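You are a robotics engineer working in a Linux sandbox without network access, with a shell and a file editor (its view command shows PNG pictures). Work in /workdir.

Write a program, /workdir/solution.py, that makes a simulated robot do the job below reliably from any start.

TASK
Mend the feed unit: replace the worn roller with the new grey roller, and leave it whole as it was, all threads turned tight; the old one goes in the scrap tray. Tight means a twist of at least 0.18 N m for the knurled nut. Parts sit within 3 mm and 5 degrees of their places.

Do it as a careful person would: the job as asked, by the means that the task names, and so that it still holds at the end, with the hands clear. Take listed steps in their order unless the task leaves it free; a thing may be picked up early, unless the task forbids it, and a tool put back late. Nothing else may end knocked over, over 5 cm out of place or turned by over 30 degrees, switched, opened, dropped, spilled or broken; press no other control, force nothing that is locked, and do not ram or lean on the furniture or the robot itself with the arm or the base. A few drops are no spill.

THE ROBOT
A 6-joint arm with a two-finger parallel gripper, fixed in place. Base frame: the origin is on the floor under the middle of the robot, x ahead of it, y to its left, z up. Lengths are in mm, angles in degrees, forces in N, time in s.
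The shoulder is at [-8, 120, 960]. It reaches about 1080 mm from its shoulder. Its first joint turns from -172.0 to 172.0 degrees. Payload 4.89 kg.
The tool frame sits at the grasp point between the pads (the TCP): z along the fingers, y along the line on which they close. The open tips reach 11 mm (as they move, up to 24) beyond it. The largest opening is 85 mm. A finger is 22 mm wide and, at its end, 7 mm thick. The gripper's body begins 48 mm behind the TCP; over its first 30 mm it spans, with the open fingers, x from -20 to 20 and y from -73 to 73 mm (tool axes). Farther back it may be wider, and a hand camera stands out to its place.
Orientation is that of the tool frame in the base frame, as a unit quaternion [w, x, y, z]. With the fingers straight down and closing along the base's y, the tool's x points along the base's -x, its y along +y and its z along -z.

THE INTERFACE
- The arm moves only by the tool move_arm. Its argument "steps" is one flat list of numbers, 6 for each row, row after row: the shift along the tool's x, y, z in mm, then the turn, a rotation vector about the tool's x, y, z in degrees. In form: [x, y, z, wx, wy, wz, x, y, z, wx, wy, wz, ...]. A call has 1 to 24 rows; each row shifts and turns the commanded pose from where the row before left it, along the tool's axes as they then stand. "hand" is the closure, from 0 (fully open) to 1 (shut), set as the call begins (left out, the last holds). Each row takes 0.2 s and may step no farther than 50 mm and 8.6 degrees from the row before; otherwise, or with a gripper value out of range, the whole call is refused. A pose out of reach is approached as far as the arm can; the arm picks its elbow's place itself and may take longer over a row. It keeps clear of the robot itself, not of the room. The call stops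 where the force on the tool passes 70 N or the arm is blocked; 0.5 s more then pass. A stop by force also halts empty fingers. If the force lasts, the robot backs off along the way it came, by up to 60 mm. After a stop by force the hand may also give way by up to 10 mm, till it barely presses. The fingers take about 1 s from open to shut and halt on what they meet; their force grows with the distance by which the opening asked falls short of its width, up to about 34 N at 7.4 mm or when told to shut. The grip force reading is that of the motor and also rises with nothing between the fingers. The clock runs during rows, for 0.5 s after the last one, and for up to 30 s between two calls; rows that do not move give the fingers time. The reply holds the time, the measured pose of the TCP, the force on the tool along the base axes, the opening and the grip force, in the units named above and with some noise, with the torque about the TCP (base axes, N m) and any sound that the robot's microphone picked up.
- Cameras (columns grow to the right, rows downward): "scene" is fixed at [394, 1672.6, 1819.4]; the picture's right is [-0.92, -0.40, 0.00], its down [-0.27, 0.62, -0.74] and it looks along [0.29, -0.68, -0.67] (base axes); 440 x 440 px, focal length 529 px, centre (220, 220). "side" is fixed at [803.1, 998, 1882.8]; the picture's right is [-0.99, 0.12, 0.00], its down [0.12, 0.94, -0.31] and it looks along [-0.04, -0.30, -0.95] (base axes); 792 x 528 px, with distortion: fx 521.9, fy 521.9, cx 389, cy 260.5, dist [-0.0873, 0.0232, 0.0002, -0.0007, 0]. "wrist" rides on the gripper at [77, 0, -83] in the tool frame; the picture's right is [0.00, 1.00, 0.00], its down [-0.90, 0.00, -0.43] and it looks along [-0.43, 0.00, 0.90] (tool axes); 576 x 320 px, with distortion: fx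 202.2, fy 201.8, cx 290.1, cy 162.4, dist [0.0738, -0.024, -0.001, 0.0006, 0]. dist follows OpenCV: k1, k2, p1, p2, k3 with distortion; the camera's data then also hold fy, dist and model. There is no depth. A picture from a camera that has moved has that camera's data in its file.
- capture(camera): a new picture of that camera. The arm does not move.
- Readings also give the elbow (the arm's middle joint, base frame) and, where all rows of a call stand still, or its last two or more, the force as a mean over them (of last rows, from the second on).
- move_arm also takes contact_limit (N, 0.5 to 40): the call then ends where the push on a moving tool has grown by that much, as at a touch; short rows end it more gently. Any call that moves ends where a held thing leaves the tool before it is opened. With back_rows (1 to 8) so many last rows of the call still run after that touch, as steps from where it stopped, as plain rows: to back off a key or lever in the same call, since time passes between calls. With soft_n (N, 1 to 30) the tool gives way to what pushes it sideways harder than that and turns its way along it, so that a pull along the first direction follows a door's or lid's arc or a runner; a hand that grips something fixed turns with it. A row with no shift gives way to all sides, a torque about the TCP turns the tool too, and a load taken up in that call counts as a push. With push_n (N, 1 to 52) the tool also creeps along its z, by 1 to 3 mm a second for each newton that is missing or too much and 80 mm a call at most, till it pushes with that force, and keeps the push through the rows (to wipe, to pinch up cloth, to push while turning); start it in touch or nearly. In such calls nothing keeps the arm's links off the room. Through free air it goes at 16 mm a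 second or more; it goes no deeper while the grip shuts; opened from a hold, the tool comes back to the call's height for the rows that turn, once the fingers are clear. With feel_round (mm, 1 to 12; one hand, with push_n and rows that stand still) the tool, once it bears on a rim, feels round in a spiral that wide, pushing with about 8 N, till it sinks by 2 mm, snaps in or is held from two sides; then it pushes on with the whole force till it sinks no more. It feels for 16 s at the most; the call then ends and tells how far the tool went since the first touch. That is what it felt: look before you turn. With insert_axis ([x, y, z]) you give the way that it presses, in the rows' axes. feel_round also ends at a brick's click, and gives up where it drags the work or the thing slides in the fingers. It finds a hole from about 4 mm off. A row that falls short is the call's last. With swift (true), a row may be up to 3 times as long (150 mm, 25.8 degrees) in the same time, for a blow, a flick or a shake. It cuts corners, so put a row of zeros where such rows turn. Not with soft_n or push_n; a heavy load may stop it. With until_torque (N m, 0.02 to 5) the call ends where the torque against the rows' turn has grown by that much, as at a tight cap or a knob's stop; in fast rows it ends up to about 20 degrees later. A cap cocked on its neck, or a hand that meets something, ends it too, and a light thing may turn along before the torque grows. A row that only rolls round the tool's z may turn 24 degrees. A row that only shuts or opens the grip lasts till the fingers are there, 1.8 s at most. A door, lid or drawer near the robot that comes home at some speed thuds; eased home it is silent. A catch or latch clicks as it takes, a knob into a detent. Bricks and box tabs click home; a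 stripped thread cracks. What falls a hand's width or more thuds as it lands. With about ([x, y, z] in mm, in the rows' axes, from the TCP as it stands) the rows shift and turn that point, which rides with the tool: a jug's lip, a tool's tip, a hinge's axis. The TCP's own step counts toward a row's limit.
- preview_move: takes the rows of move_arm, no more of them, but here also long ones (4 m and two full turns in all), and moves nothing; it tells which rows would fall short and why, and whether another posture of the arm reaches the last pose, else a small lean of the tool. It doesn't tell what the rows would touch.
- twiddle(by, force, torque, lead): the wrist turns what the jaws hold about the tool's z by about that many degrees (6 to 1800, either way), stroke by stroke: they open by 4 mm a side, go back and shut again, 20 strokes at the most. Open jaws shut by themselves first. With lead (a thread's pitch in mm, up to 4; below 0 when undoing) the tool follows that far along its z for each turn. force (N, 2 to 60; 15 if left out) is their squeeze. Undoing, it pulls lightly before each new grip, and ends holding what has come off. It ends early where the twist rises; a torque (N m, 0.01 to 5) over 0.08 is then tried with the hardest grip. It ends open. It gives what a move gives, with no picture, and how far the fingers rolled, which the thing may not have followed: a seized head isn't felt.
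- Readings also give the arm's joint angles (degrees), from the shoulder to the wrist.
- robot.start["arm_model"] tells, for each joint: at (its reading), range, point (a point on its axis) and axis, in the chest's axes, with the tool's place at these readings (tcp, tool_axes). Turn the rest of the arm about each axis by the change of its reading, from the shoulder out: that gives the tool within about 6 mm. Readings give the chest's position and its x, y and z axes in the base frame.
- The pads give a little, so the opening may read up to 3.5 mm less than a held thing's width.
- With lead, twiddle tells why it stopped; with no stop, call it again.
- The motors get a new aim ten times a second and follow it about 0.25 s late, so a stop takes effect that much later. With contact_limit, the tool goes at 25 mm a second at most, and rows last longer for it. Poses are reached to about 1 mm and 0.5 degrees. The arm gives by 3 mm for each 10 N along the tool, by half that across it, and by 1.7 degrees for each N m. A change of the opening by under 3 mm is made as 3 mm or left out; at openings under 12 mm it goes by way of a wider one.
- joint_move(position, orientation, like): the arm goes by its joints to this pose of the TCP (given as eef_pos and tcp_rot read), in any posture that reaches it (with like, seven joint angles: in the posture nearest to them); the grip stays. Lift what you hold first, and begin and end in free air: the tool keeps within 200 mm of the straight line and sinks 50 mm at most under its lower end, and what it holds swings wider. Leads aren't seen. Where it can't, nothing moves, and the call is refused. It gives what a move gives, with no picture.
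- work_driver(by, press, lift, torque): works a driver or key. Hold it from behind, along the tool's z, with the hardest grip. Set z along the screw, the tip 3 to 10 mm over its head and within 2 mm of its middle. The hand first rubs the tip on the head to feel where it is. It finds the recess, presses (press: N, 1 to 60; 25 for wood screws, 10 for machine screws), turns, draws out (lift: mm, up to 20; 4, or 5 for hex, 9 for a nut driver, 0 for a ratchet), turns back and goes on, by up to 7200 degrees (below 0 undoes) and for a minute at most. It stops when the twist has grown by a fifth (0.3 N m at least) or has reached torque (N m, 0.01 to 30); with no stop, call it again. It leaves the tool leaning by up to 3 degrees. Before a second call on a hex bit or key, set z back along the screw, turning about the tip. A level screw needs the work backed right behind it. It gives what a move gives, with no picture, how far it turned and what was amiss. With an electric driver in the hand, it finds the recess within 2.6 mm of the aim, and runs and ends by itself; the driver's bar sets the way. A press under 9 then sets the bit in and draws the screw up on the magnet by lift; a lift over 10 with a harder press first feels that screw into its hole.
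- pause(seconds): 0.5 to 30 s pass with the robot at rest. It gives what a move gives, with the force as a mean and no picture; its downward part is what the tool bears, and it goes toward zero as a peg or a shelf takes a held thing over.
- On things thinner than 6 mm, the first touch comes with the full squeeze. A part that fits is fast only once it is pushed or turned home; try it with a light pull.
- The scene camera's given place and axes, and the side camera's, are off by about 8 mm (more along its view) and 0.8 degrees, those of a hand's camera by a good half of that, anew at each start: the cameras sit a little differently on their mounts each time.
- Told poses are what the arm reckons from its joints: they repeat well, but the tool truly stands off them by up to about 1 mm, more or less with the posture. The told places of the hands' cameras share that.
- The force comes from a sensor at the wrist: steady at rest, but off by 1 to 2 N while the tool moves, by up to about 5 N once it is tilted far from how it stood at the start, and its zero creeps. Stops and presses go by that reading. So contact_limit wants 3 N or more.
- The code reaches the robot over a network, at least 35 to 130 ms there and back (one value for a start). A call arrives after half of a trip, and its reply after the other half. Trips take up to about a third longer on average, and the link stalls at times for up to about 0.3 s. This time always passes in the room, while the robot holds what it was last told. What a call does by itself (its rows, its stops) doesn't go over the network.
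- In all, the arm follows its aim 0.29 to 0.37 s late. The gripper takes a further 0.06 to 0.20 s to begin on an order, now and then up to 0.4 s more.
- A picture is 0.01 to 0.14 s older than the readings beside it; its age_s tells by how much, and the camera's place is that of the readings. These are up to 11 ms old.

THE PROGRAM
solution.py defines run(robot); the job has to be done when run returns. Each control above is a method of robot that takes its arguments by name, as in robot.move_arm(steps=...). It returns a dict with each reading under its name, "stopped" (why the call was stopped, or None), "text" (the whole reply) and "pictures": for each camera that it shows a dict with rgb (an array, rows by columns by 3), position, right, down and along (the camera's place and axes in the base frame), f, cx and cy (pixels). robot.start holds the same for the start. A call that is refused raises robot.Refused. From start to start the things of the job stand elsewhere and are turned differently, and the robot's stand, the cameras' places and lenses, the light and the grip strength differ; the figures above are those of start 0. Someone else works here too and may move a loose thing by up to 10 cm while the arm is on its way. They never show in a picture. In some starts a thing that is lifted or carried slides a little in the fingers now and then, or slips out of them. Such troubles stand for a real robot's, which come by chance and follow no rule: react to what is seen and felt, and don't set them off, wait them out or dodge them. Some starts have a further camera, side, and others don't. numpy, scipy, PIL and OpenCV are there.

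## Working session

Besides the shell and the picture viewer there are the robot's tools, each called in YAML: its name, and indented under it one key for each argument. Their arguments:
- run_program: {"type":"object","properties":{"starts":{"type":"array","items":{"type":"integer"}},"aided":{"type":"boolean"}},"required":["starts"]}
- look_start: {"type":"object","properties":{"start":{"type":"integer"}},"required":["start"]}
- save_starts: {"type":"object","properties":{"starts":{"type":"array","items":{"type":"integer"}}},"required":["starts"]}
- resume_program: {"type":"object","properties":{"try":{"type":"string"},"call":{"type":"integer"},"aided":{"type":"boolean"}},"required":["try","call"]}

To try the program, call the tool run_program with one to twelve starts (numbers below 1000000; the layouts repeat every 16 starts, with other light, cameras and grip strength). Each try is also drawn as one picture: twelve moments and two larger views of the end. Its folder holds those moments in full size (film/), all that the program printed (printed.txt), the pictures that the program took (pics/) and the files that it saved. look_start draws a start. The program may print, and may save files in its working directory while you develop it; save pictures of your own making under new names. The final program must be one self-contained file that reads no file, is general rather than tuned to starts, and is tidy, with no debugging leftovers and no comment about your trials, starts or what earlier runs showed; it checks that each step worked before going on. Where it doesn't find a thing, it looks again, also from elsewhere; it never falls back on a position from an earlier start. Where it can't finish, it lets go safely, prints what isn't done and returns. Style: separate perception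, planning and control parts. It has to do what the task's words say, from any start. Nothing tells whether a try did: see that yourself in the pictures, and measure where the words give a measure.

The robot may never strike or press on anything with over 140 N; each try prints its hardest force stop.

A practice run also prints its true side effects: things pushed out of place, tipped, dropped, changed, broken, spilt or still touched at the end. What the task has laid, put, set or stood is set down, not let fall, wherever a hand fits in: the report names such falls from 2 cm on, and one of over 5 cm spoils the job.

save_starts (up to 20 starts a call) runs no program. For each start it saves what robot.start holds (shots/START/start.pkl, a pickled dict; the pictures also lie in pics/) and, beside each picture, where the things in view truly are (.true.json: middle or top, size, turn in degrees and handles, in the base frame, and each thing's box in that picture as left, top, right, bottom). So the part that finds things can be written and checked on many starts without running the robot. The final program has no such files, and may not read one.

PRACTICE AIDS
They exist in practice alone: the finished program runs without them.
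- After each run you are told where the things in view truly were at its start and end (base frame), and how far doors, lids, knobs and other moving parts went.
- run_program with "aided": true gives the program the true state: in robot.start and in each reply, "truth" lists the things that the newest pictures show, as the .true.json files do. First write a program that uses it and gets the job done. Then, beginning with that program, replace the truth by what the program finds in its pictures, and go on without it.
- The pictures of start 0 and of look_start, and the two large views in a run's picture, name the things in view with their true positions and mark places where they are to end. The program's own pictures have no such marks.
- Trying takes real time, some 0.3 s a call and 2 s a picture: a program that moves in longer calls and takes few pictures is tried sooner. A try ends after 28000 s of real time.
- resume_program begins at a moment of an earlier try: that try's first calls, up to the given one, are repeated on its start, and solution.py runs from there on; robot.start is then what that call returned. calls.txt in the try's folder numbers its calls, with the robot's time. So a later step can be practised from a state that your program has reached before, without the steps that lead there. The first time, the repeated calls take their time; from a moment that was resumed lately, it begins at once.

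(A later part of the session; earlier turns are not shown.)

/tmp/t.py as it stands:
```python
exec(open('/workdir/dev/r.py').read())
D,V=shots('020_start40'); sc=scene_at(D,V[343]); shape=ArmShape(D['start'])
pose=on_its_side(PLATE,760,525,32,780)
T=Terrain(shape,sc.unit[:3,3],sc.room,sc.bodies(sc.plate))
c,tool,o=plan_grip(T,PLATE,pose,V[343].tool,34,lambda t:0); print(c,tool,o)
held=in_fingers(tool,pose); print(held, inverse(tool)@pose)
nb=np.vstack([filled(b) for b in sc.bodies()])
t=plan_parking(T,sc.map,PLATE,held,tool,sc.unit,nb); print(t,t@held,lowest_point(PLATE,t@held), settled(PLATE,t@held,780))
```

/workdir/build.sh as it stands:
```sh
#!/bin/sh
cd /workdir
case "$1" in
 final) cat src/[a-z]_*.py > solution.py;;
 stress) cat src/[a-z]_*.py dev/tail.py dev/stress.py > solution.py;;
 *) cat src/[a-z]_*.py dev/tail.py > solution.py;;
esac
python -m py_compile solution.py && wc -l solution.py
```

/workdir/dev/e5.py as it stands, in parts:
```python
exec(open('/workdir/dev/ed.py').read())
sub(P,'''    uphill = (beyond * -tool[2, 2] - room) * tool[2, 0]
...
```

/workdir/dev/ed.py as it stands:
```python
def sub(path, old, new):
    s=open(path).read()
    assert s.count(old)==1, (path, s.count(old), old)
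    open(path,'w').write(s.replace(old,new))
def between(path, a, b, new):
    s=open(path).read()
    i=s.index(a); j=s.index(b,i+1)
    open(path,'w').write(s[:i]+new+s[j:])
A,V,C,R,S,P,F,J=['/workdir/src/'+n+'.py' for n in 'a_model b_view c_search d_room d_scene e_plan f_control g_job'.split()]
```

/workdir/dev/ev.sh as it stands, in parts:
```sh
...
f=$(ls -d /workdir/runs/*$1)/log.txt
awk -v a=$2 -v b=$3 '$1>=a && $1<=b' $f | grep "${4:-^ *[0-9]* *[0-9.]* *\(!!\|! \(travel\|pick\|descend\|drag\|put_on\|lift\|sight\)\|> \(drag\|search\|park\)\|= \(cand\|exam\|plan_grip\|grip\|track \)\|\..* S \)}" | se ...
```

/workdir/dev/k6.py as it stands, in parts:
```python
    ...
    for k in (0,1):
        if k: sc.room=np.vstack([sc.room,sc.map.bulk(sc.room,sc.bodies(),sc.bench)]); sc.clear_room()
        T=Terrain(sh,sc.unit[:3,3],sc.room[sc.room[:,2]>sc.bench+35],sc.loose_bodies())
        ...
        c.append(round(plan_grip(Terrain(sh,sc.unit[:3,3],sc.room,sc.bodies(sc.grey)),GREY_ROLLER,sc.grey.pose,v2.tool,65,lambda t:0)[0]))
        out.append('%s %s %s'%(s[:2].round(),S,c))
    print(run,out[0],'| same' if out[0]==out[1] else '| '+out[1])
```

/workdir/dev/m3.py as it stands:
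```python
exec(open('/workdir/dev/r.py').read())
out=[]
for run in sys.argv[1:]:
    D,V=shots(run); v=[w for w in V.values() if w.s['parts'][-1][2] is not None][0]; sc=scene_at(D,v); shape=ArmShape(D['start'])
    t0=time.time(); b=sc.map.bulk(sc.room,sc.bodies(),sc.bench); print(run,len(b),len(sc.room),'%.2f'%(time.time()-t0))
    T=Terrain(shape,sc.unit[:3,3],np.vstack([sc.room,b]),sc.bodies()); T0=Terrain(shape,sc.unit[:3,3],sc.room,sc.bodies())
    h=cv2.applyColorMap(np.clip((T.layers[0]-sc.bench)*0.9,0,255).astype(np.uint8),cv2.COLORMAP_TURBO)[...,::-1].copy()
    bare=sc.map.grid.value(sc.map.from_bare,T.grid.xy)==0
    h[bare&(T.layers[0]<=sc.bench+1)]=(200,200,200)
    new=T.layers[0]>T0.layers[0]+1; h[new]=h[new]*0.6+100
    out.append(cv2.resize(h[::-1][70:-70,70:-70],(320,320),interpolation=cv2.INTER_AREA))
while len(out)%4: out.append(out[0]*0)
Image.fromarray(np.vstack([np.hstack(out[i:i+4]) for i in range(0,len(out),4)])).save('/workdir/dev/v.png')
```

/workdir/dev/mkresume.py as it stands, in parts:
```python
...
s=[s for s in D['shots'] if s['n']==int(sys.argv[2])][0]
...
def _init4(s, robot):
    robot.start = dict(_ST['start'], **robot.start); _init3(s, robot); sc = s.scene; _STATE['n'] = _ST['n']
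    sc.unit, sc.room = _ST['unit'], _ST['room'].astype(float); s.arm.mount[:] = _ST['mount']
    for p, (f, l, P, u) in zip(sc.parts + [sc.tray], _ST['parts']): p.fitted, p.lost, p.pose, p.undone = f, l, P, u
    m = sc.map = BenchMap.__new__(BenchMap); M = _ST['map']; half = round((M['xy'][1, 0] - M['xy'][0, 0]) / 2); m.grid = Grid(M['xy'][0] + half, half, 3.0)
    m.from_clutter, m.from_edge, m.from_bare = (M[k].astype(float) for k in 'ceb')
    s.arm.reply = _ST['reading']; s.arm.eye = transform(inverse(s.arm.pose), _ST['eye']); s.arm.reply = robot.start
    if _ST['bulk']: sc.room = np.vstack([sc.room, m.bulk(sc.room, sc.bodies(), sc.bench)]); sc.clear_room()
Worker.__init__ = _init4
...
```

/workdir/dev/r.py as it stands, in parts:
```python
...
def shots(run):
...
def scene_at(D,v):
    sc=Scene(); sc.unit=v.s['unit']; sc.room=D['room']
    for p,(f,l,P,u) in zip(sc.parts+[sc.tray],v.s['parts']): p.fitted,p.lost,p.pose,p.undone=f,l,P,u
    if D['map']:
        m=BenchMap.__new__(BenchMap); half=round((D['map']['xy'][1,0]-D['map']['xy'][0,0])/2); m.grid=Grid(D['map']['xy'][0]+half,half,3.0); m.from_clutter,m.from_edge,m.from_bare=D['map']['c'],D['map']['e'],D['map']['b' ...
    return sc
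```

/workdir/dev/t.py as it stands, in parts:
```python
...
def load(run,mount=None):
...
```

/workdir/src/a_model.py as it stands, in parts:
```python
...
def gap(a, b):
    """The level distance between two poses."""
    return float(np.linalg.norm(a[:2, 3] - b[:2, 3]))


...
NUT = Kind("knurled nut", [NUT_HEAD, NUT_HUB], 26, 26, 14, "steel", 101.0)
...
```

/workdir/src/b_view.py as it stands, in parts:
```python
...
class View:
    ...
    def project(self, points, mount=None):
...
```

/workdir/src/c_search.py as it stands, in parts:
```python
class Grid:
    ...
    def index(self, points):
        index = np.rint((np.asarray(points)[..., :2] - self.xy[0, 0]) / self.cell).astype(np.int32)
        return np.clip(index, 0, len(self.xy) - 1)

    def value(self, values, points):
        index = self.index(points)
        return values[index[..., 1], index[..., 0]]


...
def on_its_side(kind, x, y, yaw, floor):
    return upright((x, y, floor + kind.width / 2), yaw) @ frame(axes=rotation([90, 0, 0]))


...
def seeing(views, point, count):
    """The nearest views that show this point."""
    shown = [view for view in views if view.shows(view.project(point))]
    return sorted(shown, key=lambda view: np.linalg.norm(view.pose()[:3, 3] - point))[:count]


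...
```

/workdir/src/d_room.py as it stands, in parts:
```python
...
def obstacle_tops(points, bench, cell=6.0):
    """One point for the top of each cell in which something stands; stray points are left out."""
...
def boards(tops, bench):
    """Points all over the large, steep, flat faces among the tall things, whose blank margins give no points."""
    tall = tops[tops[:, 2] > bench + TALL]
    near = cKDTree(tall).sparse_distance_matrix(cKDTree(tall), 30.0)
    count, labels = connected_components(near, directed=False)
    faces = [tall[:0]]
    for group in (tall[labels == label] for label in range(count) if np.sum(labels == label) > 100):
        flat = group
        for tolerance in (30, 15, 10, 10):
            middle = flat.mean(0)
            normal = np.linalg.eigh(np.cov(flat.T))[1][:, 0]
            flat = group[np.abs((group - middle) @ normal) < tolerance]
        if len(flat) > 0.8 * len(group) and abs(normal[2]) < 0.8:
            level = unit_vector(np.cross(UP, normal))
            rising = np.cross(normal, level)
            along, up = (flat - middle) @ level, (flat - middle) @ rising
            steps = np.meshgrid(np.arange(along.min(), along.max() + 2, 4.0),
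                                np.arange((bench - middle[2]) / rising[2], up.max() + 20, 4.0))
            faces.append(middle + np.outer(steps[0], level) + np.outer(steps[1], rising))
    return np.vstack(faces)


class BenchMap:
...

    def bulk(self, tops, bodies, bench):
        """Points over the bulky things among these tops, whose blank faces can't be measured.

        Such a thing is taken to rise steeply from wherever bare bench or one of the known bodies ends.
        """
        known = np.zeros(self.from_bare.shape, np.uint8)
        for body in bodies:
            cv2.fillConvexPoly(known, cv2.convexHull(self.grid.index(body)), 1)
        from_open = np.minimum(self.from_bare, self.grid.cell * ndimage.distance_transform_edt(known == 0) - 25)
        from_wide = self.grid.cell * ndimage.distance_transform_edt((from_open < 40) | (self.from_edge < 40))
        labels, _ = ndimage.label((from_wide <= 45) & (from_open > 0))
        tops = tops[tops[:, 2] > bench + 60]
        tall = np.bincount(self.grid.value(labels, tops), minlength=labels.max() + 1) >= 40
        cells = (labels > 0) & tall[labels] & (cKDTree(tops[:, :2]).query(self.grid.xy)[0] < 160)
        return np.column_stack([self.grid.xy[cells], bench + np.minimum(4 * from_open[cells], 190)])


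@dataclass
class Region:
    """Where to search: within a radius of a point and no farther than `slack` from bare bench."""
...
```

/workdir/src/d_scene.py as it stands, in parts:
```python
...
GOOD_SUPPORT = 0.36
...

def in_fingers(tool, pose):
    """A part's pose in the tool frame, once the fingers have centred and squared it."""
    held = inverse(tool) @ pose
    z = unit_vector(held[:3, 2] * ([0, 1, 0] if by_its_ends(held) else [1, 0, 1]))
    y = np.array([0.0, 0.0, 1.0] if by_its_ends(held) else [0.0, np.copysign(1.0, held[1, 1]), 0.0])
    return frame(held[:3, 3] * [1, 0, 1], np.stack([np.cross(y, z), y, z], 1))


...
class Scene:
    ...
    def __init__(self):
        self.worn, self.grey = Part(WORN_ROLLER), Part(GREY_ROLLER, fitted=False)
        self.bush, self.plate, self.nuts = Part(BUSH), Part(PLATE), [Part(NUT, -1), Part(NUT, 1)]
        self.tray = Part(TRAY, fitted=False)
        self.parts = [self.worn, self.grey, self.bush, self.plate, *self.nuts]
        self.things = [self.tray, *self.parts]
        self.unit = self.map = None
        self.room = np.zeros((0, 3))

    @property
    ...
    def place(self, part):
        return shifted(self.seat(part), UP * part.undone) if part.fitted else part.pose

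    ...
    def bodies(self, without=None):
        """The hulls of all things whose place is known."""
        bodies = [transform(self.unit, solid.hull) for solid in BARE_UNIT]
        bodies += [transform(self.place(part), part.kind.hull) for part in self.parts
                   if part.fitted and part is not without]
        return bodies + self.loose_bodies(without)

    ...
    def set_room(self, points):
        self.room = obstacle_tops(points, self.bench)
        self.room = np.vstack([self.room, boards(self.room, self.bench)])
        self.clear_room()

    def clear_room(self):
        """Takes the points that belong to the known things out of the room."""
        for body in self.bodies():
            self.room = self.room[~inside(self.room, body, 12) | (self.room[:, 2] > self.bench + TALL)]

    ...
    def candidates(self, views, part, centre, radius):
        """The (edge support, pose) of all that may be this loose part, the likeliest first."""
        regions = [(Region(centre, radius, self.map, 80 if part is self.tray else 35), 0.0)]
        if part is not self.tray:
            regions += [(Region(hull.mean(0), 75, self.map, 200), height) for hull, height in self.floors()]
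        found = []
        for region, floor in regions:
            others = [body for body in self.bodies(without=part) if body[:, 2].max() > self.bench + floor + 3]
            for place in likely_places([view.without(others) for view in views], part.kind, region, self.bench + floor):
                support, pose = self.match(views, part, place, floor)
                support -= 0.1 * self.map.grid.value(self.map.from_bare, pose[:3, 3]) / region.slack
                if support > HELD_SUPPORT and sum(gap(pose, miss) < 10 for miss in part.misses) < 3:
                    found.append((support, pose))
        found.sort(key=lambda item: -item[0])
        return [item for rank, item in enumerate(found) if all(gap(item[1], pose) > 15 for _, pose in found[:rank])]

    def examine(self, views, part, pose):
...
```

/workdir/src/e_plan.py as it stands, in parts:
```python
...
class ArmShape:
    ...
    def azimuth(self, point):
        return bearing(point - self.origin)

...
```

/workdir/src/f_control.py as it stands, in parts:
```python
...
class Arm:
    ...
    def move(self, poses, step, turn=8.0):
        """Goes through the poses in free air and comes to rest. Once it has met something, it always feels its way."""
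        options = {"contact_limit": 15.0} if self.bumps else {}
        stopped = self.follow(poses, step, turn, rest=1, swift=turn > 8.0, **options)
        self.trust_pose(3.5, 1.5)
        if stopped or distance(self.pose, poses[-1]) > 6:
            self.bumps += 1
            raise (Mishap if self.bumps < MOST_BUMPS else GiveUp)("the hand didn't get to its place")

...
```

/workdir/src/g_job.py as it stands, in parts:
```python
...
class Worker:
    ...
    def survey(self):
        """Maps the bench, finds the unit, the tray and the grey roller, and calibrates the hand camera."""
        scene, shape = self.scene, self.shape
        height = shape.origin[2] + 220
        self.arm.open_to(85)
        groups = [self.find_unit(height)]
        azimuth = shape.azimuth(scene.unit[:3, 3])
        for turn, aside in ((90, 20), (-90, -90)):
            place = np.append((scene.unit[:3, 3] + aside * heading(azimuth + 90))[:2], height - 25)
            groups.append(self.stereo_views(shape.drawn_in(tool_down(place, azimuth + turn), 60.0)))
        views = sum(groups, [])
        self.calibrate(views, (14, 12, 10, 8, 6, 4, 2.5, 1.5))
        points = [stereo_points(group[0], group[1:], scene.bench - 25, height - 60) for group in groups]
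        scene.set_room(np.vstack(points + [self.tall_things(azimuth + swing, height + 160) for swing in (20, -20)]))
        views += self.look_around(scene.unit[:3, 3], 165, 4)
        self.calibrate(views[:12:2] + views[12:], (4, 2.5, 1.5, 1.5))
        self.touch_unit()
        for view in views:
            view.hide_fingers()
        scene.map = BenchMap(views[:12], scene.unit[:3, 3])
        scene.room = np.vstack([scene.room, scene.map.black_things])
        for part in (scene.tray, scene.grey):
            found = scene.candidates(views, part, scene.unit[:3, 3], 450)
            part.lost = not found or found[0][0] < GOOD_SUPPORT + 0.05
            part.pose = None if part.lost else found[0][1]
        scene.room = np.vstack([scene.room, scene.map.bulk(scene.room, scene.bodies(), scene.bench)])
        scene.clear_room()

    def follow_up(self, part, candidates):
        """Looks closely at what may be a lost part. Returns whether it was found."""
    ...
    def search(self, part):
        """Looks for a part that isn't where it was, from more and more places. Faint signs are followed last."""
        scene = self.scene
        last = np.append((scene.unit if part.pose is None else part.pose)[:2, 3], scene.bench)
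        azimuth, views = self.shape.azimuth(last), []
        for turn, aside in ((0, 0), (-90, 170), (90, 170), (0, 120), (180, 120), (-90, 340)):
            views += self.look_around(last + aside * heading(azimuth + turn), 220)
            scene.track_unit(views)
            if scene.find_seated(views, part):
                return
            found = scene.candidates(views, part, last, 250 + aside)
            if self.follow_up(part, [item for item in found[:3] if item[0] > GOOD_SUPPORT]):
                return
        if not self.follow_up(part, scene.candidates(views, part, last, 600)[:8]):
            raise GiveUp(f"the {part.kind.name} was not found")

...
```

```bash
cd /workdir; grep '= cand\|= exam\|!' runs/023_start103/log.txt | sed 's/  */ /g' | cut -c1-330; python - <<'EOF'
exec(open('/workdir/dev/r.py').read())
import os
print(sorted(os.listdir('/workdir/runs/023_start103/pics'))[:8], len(os.listdir('/workdir/runs/023_start103/pics')))
D=pickle.load(open('/workdir/runs/023_start103/dev.pkl','rb')); print(len(D['shots']))
EOF
```

```text
 133 210.1 = candidates knurled nut-1 [('0.27', '[974.7 -373.3 787.9 y0.0 t0.0]', 'err [ 167.7 -220.3 -93.1] yaw -54.0 tilt 0')] cpu 17.3
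 139 235.6 = candidates knurled nut-1 [('0.37', '[515.4 -170.1 793.9 y-8.1 t90.0]', 'err [-291.6 -17.1 -87.1] yaw -54.0 tilt 0'), ('0.33', '[1006.0 87.5 793.9 y-5.4 t90.0]', 'err [199. 240.5 -87.1] yaw -54.0 tilt 0'), ('0.32', '[974.2 -47.0 793.9 y61.5 t90.0]', 'err [167.2 106. -87.1] yaw -54.0 tilt 0')] cpu 24.9
 145 270.6 = examine knurled nut-1 0.19 [514.1 -163.1 793.9 y89.4 t90.0] up 90 err [-292.9 -10.1 -87.1] yaw -54.0 tilt 0 0.04/168 0.24/159 0.16/128 0.24/161 0.16/157 0.18/144 0.06/175 0.07/215 cpu 0.9
 151 282.1 = candidates knurled nut-1 [('0.27', '[813.3 -671.9 793.9 y81.1 t90.0]', 'err [-2.7 4.1 0.9] yaw 90.0 tilt 90')] cpu 26.0
 157 317.0 = candidates knurled nut-1 [] cpu 21.0
 163 347.2 = candidates knurled nut-1 [] cpu 19.9
 169 378.0 = candidates knurled nut-1 [] cpu 22.0
 169 378.0 = candidates knurled nut-1 [] cpu 22.0
 169 378.0 ! search GiveUp('the knurled nut was not found')
['152_wrist.json', '152_wrist.png', '154_wrist.json', '154_wrist.png', '156_wrist.json', '156_wrist.png', '158_wrist.json', '158_wrist.png'] 44
21
```

```bash
cd /workdir; cat > /tmp/t.py <<'EOF'
exec(open('/workdir/dev/r.py').read())
import os
print(sorted(f for f in os.listdir('/workdir/runs/023_start103/pics') if f.endswith('png')))
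D,V=shots('023_start103'); p=np.array([816,-676,793.]); sc=scene_at(D,V[169]); ims=[]
print(sc.map.grid.value(sc.map.from_bare,p), list(V))
pose=on_its_side(NUT,816,-676,90,780.9)
for v in seeing(list(V.values()),p,8):
    print(v.n,v.tool[:3,3],np.linalg.norm(v.pose()[:3,3]-p),v.project(p))
    ims.append(overlay(v,[],sc=4,half=36,c=v.project(p)))
while len(ims)<8: ims.append(ims[0]*0)
Image.fromarray(np.vstack([np.hstack(ims[:4]),np.hstack(ims[4:])])).save('/workdir/dev/v.png')
EOF
python /tmp/t.py
```

```text
['152_wrist.png', '154_wrist.png', '156_wrist.png', '158_wrist.png', '161_wrist.png', '163_wrist.png', '165_wrist.png', '168_wrist.png', '170_wrist.png', '172_wrist.png', '174_wrist.png', '177_wrist.png', '179_wrist.png', '182_wrist.png', '184_wrist.png', '186_wrist.png', '189_wrist.png', '191_wrist.png', '193_wrist.png', '196_wrist.png', '198_wrist.png', '200_wrist.png']
6.0 [129, 131, 133, 135, 137, 139, 141, 143, 145, 147, 149, 151, 153, 155, 157, 159, 161, 163, 165, 167, 169]
169 [ 706.6 -575.6 1001.4] 303.38414158918886 [357.29   9.65]
165 [ 706.5 -575.9 1001.8] 309.43377685995205 [194.77  36.69]
167 [ 706.7 -576.1 1002. ] 364.4915112766965 [300.15 201.53]
135 [ 765.2 -419.2 1001.4] 387.84941894760954 [488.5   80.78]
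155 [ 880.4 -278.8 1001.5] 518.313267022157 [ 50.5  196.12]
157 [ 879.9 -278.8 1001.6] 523.6244046122736 [506.21 204.9 ]
133 [ 820.2 -258.  1001.5] 527.3123469465203 [545.52 174.17]
131 [ 820.2 -258.  1001.4] 539.9286096992809 [ 77.52 227.09]
```

View /workdir/dev/v.png

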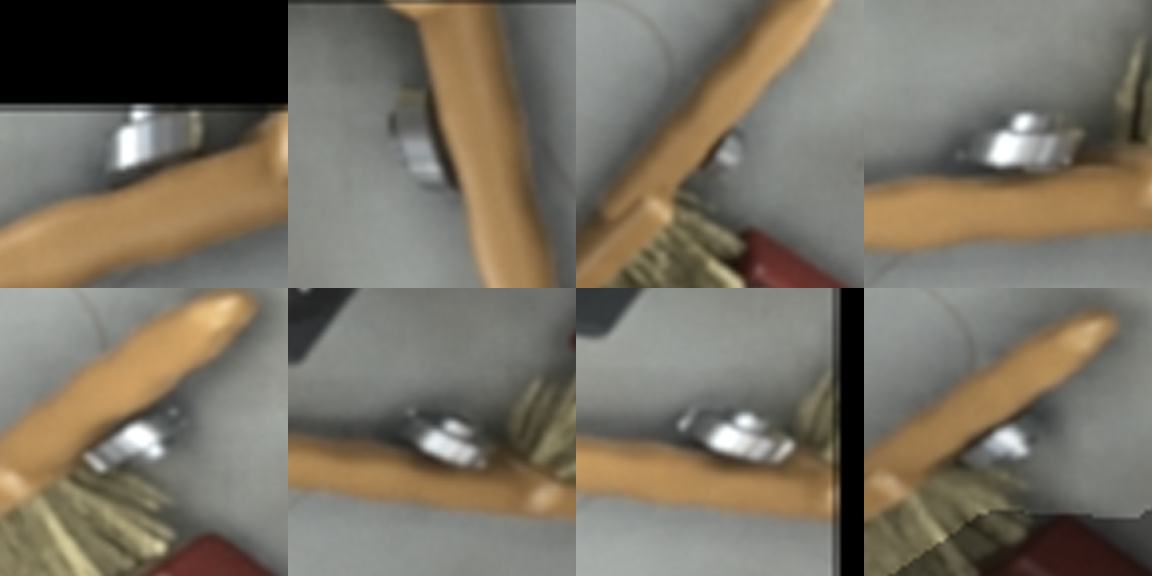

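```bash
cd /workdir; cat > /tmp/e.py <<'EOF'
exec(open('/workdir/dev/ed.py').read())
sub(S,'''        found.sort(key=lambda item: -item[0])
        return [item for rank, item in enumerate(found) if all(gap(item[1], pose) > 15 for _, pose in found[:rank])]
''','''        return ranked(found)
''')
sub(S,'''def in_fingers(tool, pose):''','''def ranked(found):
    """The (edge support, pose) pairs from the best to the worst, one for each place."""
    found = sorted(found, key=lambda item: -item[0])
    return [item for rank, item in enumerate(found) if all(gap(item[1], pose) > 15 for _, pose in found[:rank])]


def in_fingers(tool, pose):''')
sub(J,'azimuth, views = self.shape.azimuth(last), []','azimuth, views, faint = self.shape.azimuth(last), [], []')
sub(J,'''        if not self.follow_up(part, scene.candidates(views, part, last, 600)[:8]):
''','''            faint += [item for item in found if item[0] <= GOOD_SUPPORT]
        if not self.follow_up(part, ranked(faint)[:8]):
''')
EOF
python /tmp/e.py; awk 'length>120' src/*.py; python dev/mkresume.py 022_start103 127
```

```text
2393 solution.py
332267
```

resume_program:
  try: "022_start103"
  call: 127
  aided: true

```text
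start 103: the program ran to its end; ended at 1072 s after 171 calls; force stops 0; side effects: lift lever was changed; picture: runs/024_start103/film.png
truly, at the start (base frame, mm): feed unit middle [838.0, -195.0, 831.0], turned -54.0 degrees; drive gear middle [838.0, -195.0, 807.0], turned -54.0 degrees; grey roller middle [698.0, -326.0, 800.0], turned 80.0 degrees; bridge plate middle [838.0, -195.0, 869.0], turned -54.0 degrees; knurled nut middle [807.0, -153.0, 881.0], turned -54.0 degrees; knurled nut middle [868.0, -237.0, 881.0], turned -54.0 degrees; worn roller middle [838.0, -195.0, 832.0], turned -54.0 degrees; scrap top [668.0, -477.0, 784.0], turned -72.0 degrees; feed unit leaflet middle [679.0, 116.0, 913.0], turned -90.0 degrees; brown leather middle [814.0, 128.0, 784.0], turned to -0.0 degrees (shut 0.0, open 80.0); tan leather pocket middle [845.0, 130.0, 784.0], turned -86.0 degrees
truly, at the end (base frame, mm): feed unit middle [838.0, -195.0, 831.0], turned -54.0 degrees; drive gear middle [838.0, -195.0, 807.0], turned -54.0 degrees; grey roller middle [698.0, -326.0, 800.0], turned 80.0 degrees; bridge plate middle [838.0, -195.0, 869.0], turned -54.0 degrees; knurled nut middle [807.0, -153.0, 881.0], turned -54.0 degrees; knurled nut middle [816.0, -676.0, 793.0], turned 90.0 degrees; worn roller middle [838.0, -195.0, 832.0], turned -54.0 degrees; scrap top [668.0, -477.0, 784.0], turned -72.0 degrees; skiver switch middle [882.0, -473.0, 831.0], turned to 9.0 degrees (shut 9.0, open -9.0); chestnut leather offcut middle [900.0, -350.0, 781.0], turned -140.0 degrees; speed dial middle [880.0, -524.0, 834.0], turned to -45.0 degrees (shut -45.0, open 45.0); spindle feed knob middle [958.0, -255.0, 808.0], turned to 0.0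 degrees (shut -180.0, open 180.0); hand wheel middle [1050.0, -420.0, 846.0], turned to 0.0 degrees (shut 0.0, open 360.0); wide knurled knob middle [962.0, -198.0, 813.0], turned to 0.0 degrees (shut -180.0, open 180.0); scrap tray middle [668.0, -477.0, 794.0], turned -72.0 degrees; foot lift lever middle [1024.0, -93.0, 1057.0], turned to 23.3 degrees (shut 0.0, open 60.0)
truly, parts that move: brown leather turns from 0 (shut) to 80 (open) degrees: -0 at the start, -0 to 0.6 on the way, 0.6 at the end; spindle feed knob turns from -180 (shut) to 180 (open) degrees: 0 at the start, 0 to 0 on the way, 0 at the end; wide knurled knob turns from -180 (shut) to 180 (open) degrees: 0 at the start, 0 to 0 on the way, 0 at the end; foot lift lever turns from 0 (shut) to 60 (open) degrees: -0 at the start, -0 to 23.3 on the way, 23.3 at the end; small knurled knob turns from -180 (shut) to 180 (open) degrees: 0 at the start, 0 to 0 on the way, 0 at the end; presser foot slides from 0 (shut) to 8 (open) mm: 0.4 at the start, 0.4 to 0.4 on the way, 0.4 at the end; skiver switch turns from 9 (shut) to -9 (open) degrees: 9 at the start, 9 to 9 on the way, 9 at the end; speed dial turns from -45 (shut) to 45 (open) degrees: -45 at the start, -45 to -45 on the way, -45 at the end
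Trying again: the hand didn't get to its place
Trying again: the hand didn't get to its place
Stopped, since the knurled nut was not found. Not done: the worn roller is not in the tray; a grey roller is not fitted; a knurled nut is not fitted.
sim 1072 real 915 cpu 429 calls 298
```

```bash
cd /workdir; f=runs/024_start103/log.txt; grep '= exam' $f | sed 's/  */ /g' | cut -c1-120; grep -n -B7 -A6 '! travel' $f | grep -v '> travel\|! look\|! follow\|! search' | sed 's/  */ /g; s/swift.: True/sw/; s/contact_limit/cl/' | cut -c1-190
```

```text
 145 270.7 = examine knurled nut-1 0.19 [514.4 -162.0 793.9 y90.9 t90.0] up 90 err [-292.6 -9. -87.1] yaw -54.0 tilt 0 0
 176 407.6 = examine knurled nut-1 0.15 [1004.6 88.7 793.9 y179.9 t90.0] up 90 err [197.6 241.7 -87.1] yaw -54.0 tilt 0 
 224 679.8 = examine knurled nut-1 0.19 [514.4 -174.3 793.9 y91.6 t90.0] up 90 err [-292.6 -21.3 -87.1] yaw -54.0 tilt 0
 231 720.4 = examine knurled nut-1 0.34 [1134.2 209.6 787.9 y0.0 t0.0] up 0 err [327.2 362.6 -93.1] yaw -54.0 tilt 0 0.2
 277 993.6 = examine knurled nut-1 0.13 [818.9 -664.5 793.9 y-73.2 t90.0] up 90 err [ 2.9 11.5 0.9] yaw 90.0 tilt 90 0.0
 284 1031.1 = examine knurled nut-1 0.26 [982.4 -45.3 793.9 y173.2 t90.0] up 90 err [175.4 107.7 -87.1] yaw -54.0 tilt 0
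 290 1052.3 = examine knurled nut-1 0.28 [975.8 -373.7 793.9 y-126.3 t90.0] up 90 err [ 168.8 -220.7 -87.1] yaw -54.0 ti
 296 1064.7 = examine knurled nut-1 0.25 [1034.9 -458.2 793.9 y136.4 t90.0] up 90 err [218.9 217.8 0.9] yaw 90.0 tilt 90
98- 176 407.6 > look_around 
100- 177 411.0 . 9 {'sw} [939.4, -42.8, 962.1] y69 t0.9 F [1.0, 7.7, 3.5] Mz 0.5 o 85.1 
102- 179 413.1 . 7 {'sw} [939.1, -45.8, 959.9] y-12 t0.3 F [-0.3, -0.2, 0.5] Mz 0.0 o 85.1 
104- 181 415.8 . 10 {'sw} [939.9, -28.7, 959.4] y-149 t4.0 F [-2.7, 36.8, -2.5] Mz 1.52 o 84.0 
105: 181 415.8 ! travel Mishap("the hand didn't get to its place")
109- 181 415.8 > recover 
110- 182 417.4 . 10 {'cl': 15.0} [937.9, -33.5, 973.9] y-151 t3.8 F [-8.7, -3.3, -0.1] Mz -0.72 o 85.1 S 5: contact; the commanded pose now lies on the row's line,
111- 182 417.4 > search knurled nut-1
--
206- 230 720.4 . 10 {'sw, 'cl': 15.0} [941.2, 169.0, 892.1] y-138 t0.3 F [-0.5, -1.1, 0.3] Mz -0.02 o 85.1 
207- 231 720.4 = examine knurled nut-1 0.34 [1134.2 209.6 787.9 y0.0 t0.0] up 0 err [327.2 362.6 -93.1] yaw -54.0 tilt 0 0.23/38 0.39/36 0.17/40 0.42/37 0.25/40 0.16/39 0.39/36 0.31/36 cpu 0
208- 231 720.4 > look_around 
210- 232 734.1 . 12 {'sw, 'cl': 15.0} [939.0, -46.2, 958.0] y-152 t0.5 F [-0.3, -0.2, -0.3] Mz -0.03 o 85.1 
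212- 234 735.2 . 10 {'sw, 'cl': 15.0} [938.2, -49.2, 957.4] y-143 t0.6 F [-1.1, -0.4, -0.3] Mz -0.02 o 85.1 S 3: contact; the commanded pose now lies on the row's line,
213: 234 735.2 ! travel Mishap("the hand didn't get to its place")
217- 234 735.2 > recover 
218- 235 737.9 . 10 {'cl': 15.0} [933.9, -48.5, 1002.4] y-142 t0.3 F [-0.1, -1.1, 0.0] Mz -0.02 o 85.1 
219- 235 737.9 > search knurled nut-1
```

```bash
cd /workdir; cat > /tmp/e.py <<'EOF'
exec(open('/workdir/dev/ed.py').read())
between(R,'    def bulk(self','@dataclass\nclass Region','''    def bulk(self, tops, bodies, bench):
        """Points over the bulky things among these tops, whose blank faces and thin levers can't be measured.

        Such a thing is taken to rise steeply from wherever bare bench or one of the known bodies ends.
        """
        known = np.zeros(self.from_bare.shape, np.uint8)
        for body in bodies:
            cv2.fillConvexPoly(known, cv2.convexHull(self.grid.index(body)), 1)
        from_open = np.minimum(self.from_bare, self.grid.cell * ndimage.distance_transform_edt(known == 0) - 25)
        from_wide = self.grid.cell * ndimage.distance_transform_edt((from_open < 40) | (self.from_edge < 40))
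        labels, _ = ndimage.label((from_wide <= 45) & (from_open > 0))
        tops = tops[(tops[:, 2] > bench + 60) & (self.grid.value(labels, tops) > 0)]
        bulky = np.bincount(self.grid.value(labels, tops), minlength=labels.max() + 1) >= 40
        cells = bulky[labels] & (cKDTree(tops[:, :2]).query(self.grid.xy)[0] < 160)
        return np.column_stack([self.grid.xy[cells], bench + np.minimum(4 * from_open[cells], 300)])


''')
sub(R,'''    """Points all over the large, steep, flat faces among the tall things, whose blank margins give no points."""''','''    """Points all over each large, steep, flat face among the tall things, whose blank margins give no points."""''')
sub(R,'faces = [tall[:0]]','faces = []')
sub(R,'    return np.vstack(faces)','    return faces')
sub(S,'''        self.room = obstacle_tops(points, self.bench)
        self.room = np.vstack([self.room, boards(self.room, self.bench)])
        self.clear_room()
''','''        tops = obstacle_tops(points, self.bench)
        self.boards = boards(tops, self.bench)
        self.room = np.vstack([tops, *self.boards])
        self.clear_room()

    def complete_room(self):
        """Adds what the map tells of things whose height couldn't be measured."""
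        bulk = self.map.bulk(self.room, self.bodies() + self.boards, self.bench)
        self.room = np.vstack([self.room, self.map.black_things, bulk])
        self.clear_room()
''')
sub(S,'''        self.room = np.zeros((0, 3))
''','''        self.room, self.boards = np.zeros((0, 3)), []
''')
sub(J,'''        scene.room = np.vstack([scene.room, scene.map.black_things])
''','')
sub(J,'''        scene.room = np.vstack([scene.room, scene.map.bulk(scene.room, scene.bodies(), scene.bench)])
        scene.clear_room()
''','''        scene.complete_room()
''')
sub('/workdir/dev/m3.py','sc.map.bulk(sc.room,sc.bodies(),','sc.map.bulk(sc.room,sc.bodies()+boards(sc.room,sc.bench),')
sub('/workdir/dev/k6.py','sc.map.bulk(sc.room,sc.bodies(),','sc.map.bulk(sc.room,sc.bodies()+boards(sc.room,sc.bench),')
sub('/workdir/dev/mkresume.py','m.bulk(sc.room, sc.bodies(),','m.bulk(sc.room, sc.bodies() + boards(sc.room, sc.bench),')
sub('/workdir/dev/m3.py',"    out.append(","""    lv=[t for s in D['shots'] for t in s['truth'] or [] if t['name']=='foot lift lever']
    if lv: print('   lever',lv[0]['centre'],lv[0].get('size'),'terrain',T.grid.value(T.layers[0],np.array(lv[0]['centre'])))
    out.append(""")
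EOF
python /tmp/e.py; awk 'length>120' src/*.py; python dev/m3.py 022_start96 022_start97 022_start98 022_start99 022_start101 022_start102 022_start103 020_start40 020_start41 020_start45 020_start47 020_start36;  python dev/k6.py 022_start{96,97,98,99,100,101,102,103} 020_start{40,41,45,47} 019_start{42,43} 017_start46 016_start44 | grep -v same; python -c "
import numpy as np
from scipy.spatial import cKDTree
print(cKDTree(np.zeros((0,2))).query(np.zeros((2,2,2)))[0], np.bincount(np.zeros(0,int),minlength=2))"
```

```text
022_start96 11052 11541 0.81
022_start97 11553 10689 0.54
022_start98 10641 13307 0.71
022_start99 14370 12984 0.67
022_start101 20231 12410 0.56
022_start102 20854 14563 0.80
022_start103 23636 12608 0.58
020_start40 20751 12568 0.66
   lever [753.0, 835.0, 1037.0] None terrain 1072.9983
020_start41 21008 13949 0.86
   lever [789.0, 728.0, 1037.0] None terrain 970.7262
020_start45 20787 12696 0.48
   lever [718.0, 870.0, 1037.0] None terrain 1084.1
020_start47 19688 9977 0.44
   lever [753.0, 764.0, 1037.0] None terrain 1083.6
020_start36 17633 13085 0.74
   lever [754.0, 764.0, 1037.0] None terrain 1084.15
[[inf inf]
 [inf inf]] [0 0]
```

View /workdir/dev/v.png

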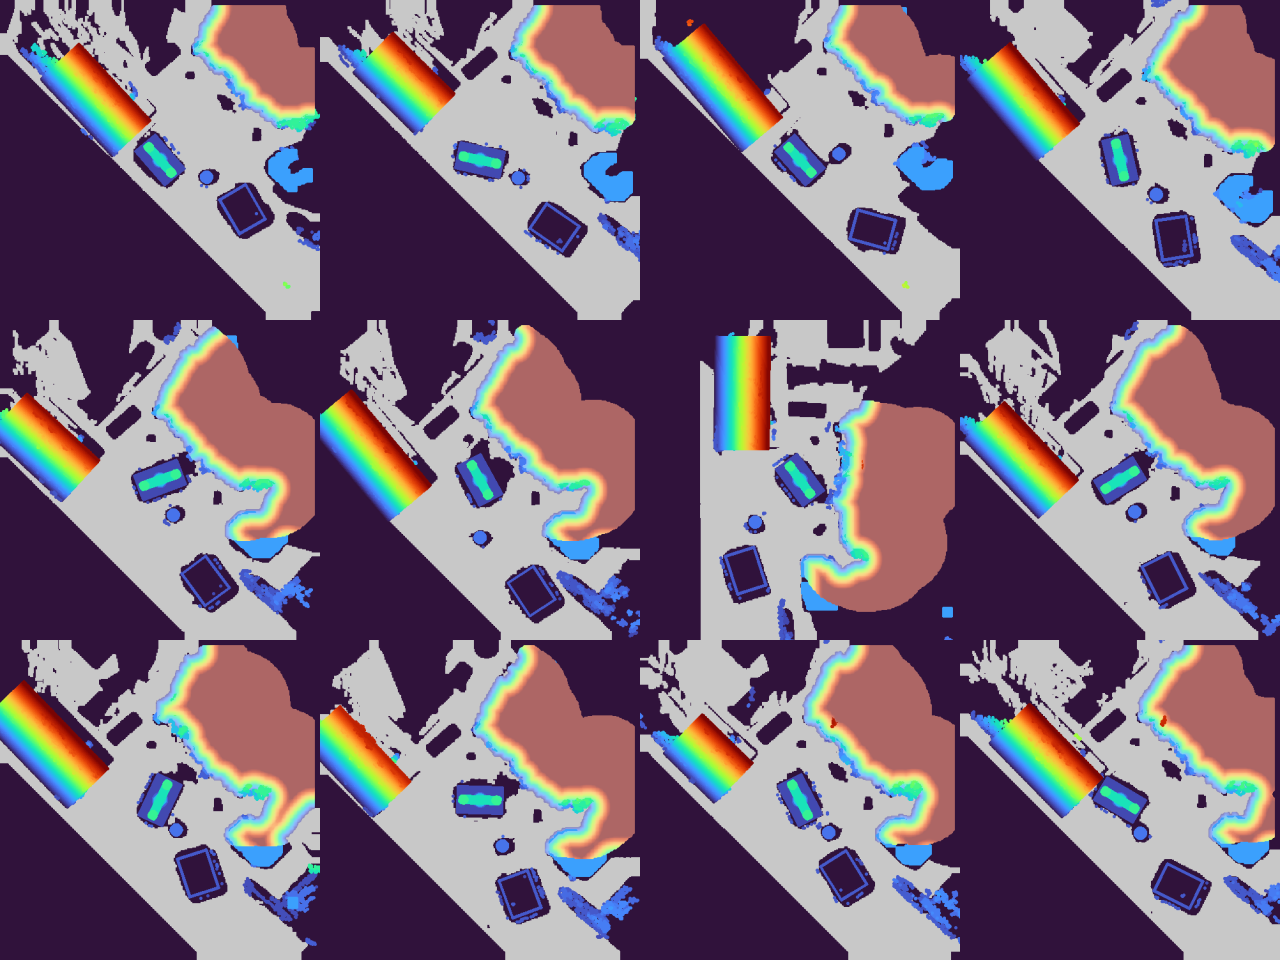

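```bash
cd /workdir; ./build.sh
```

```text
2398 solution.py
```

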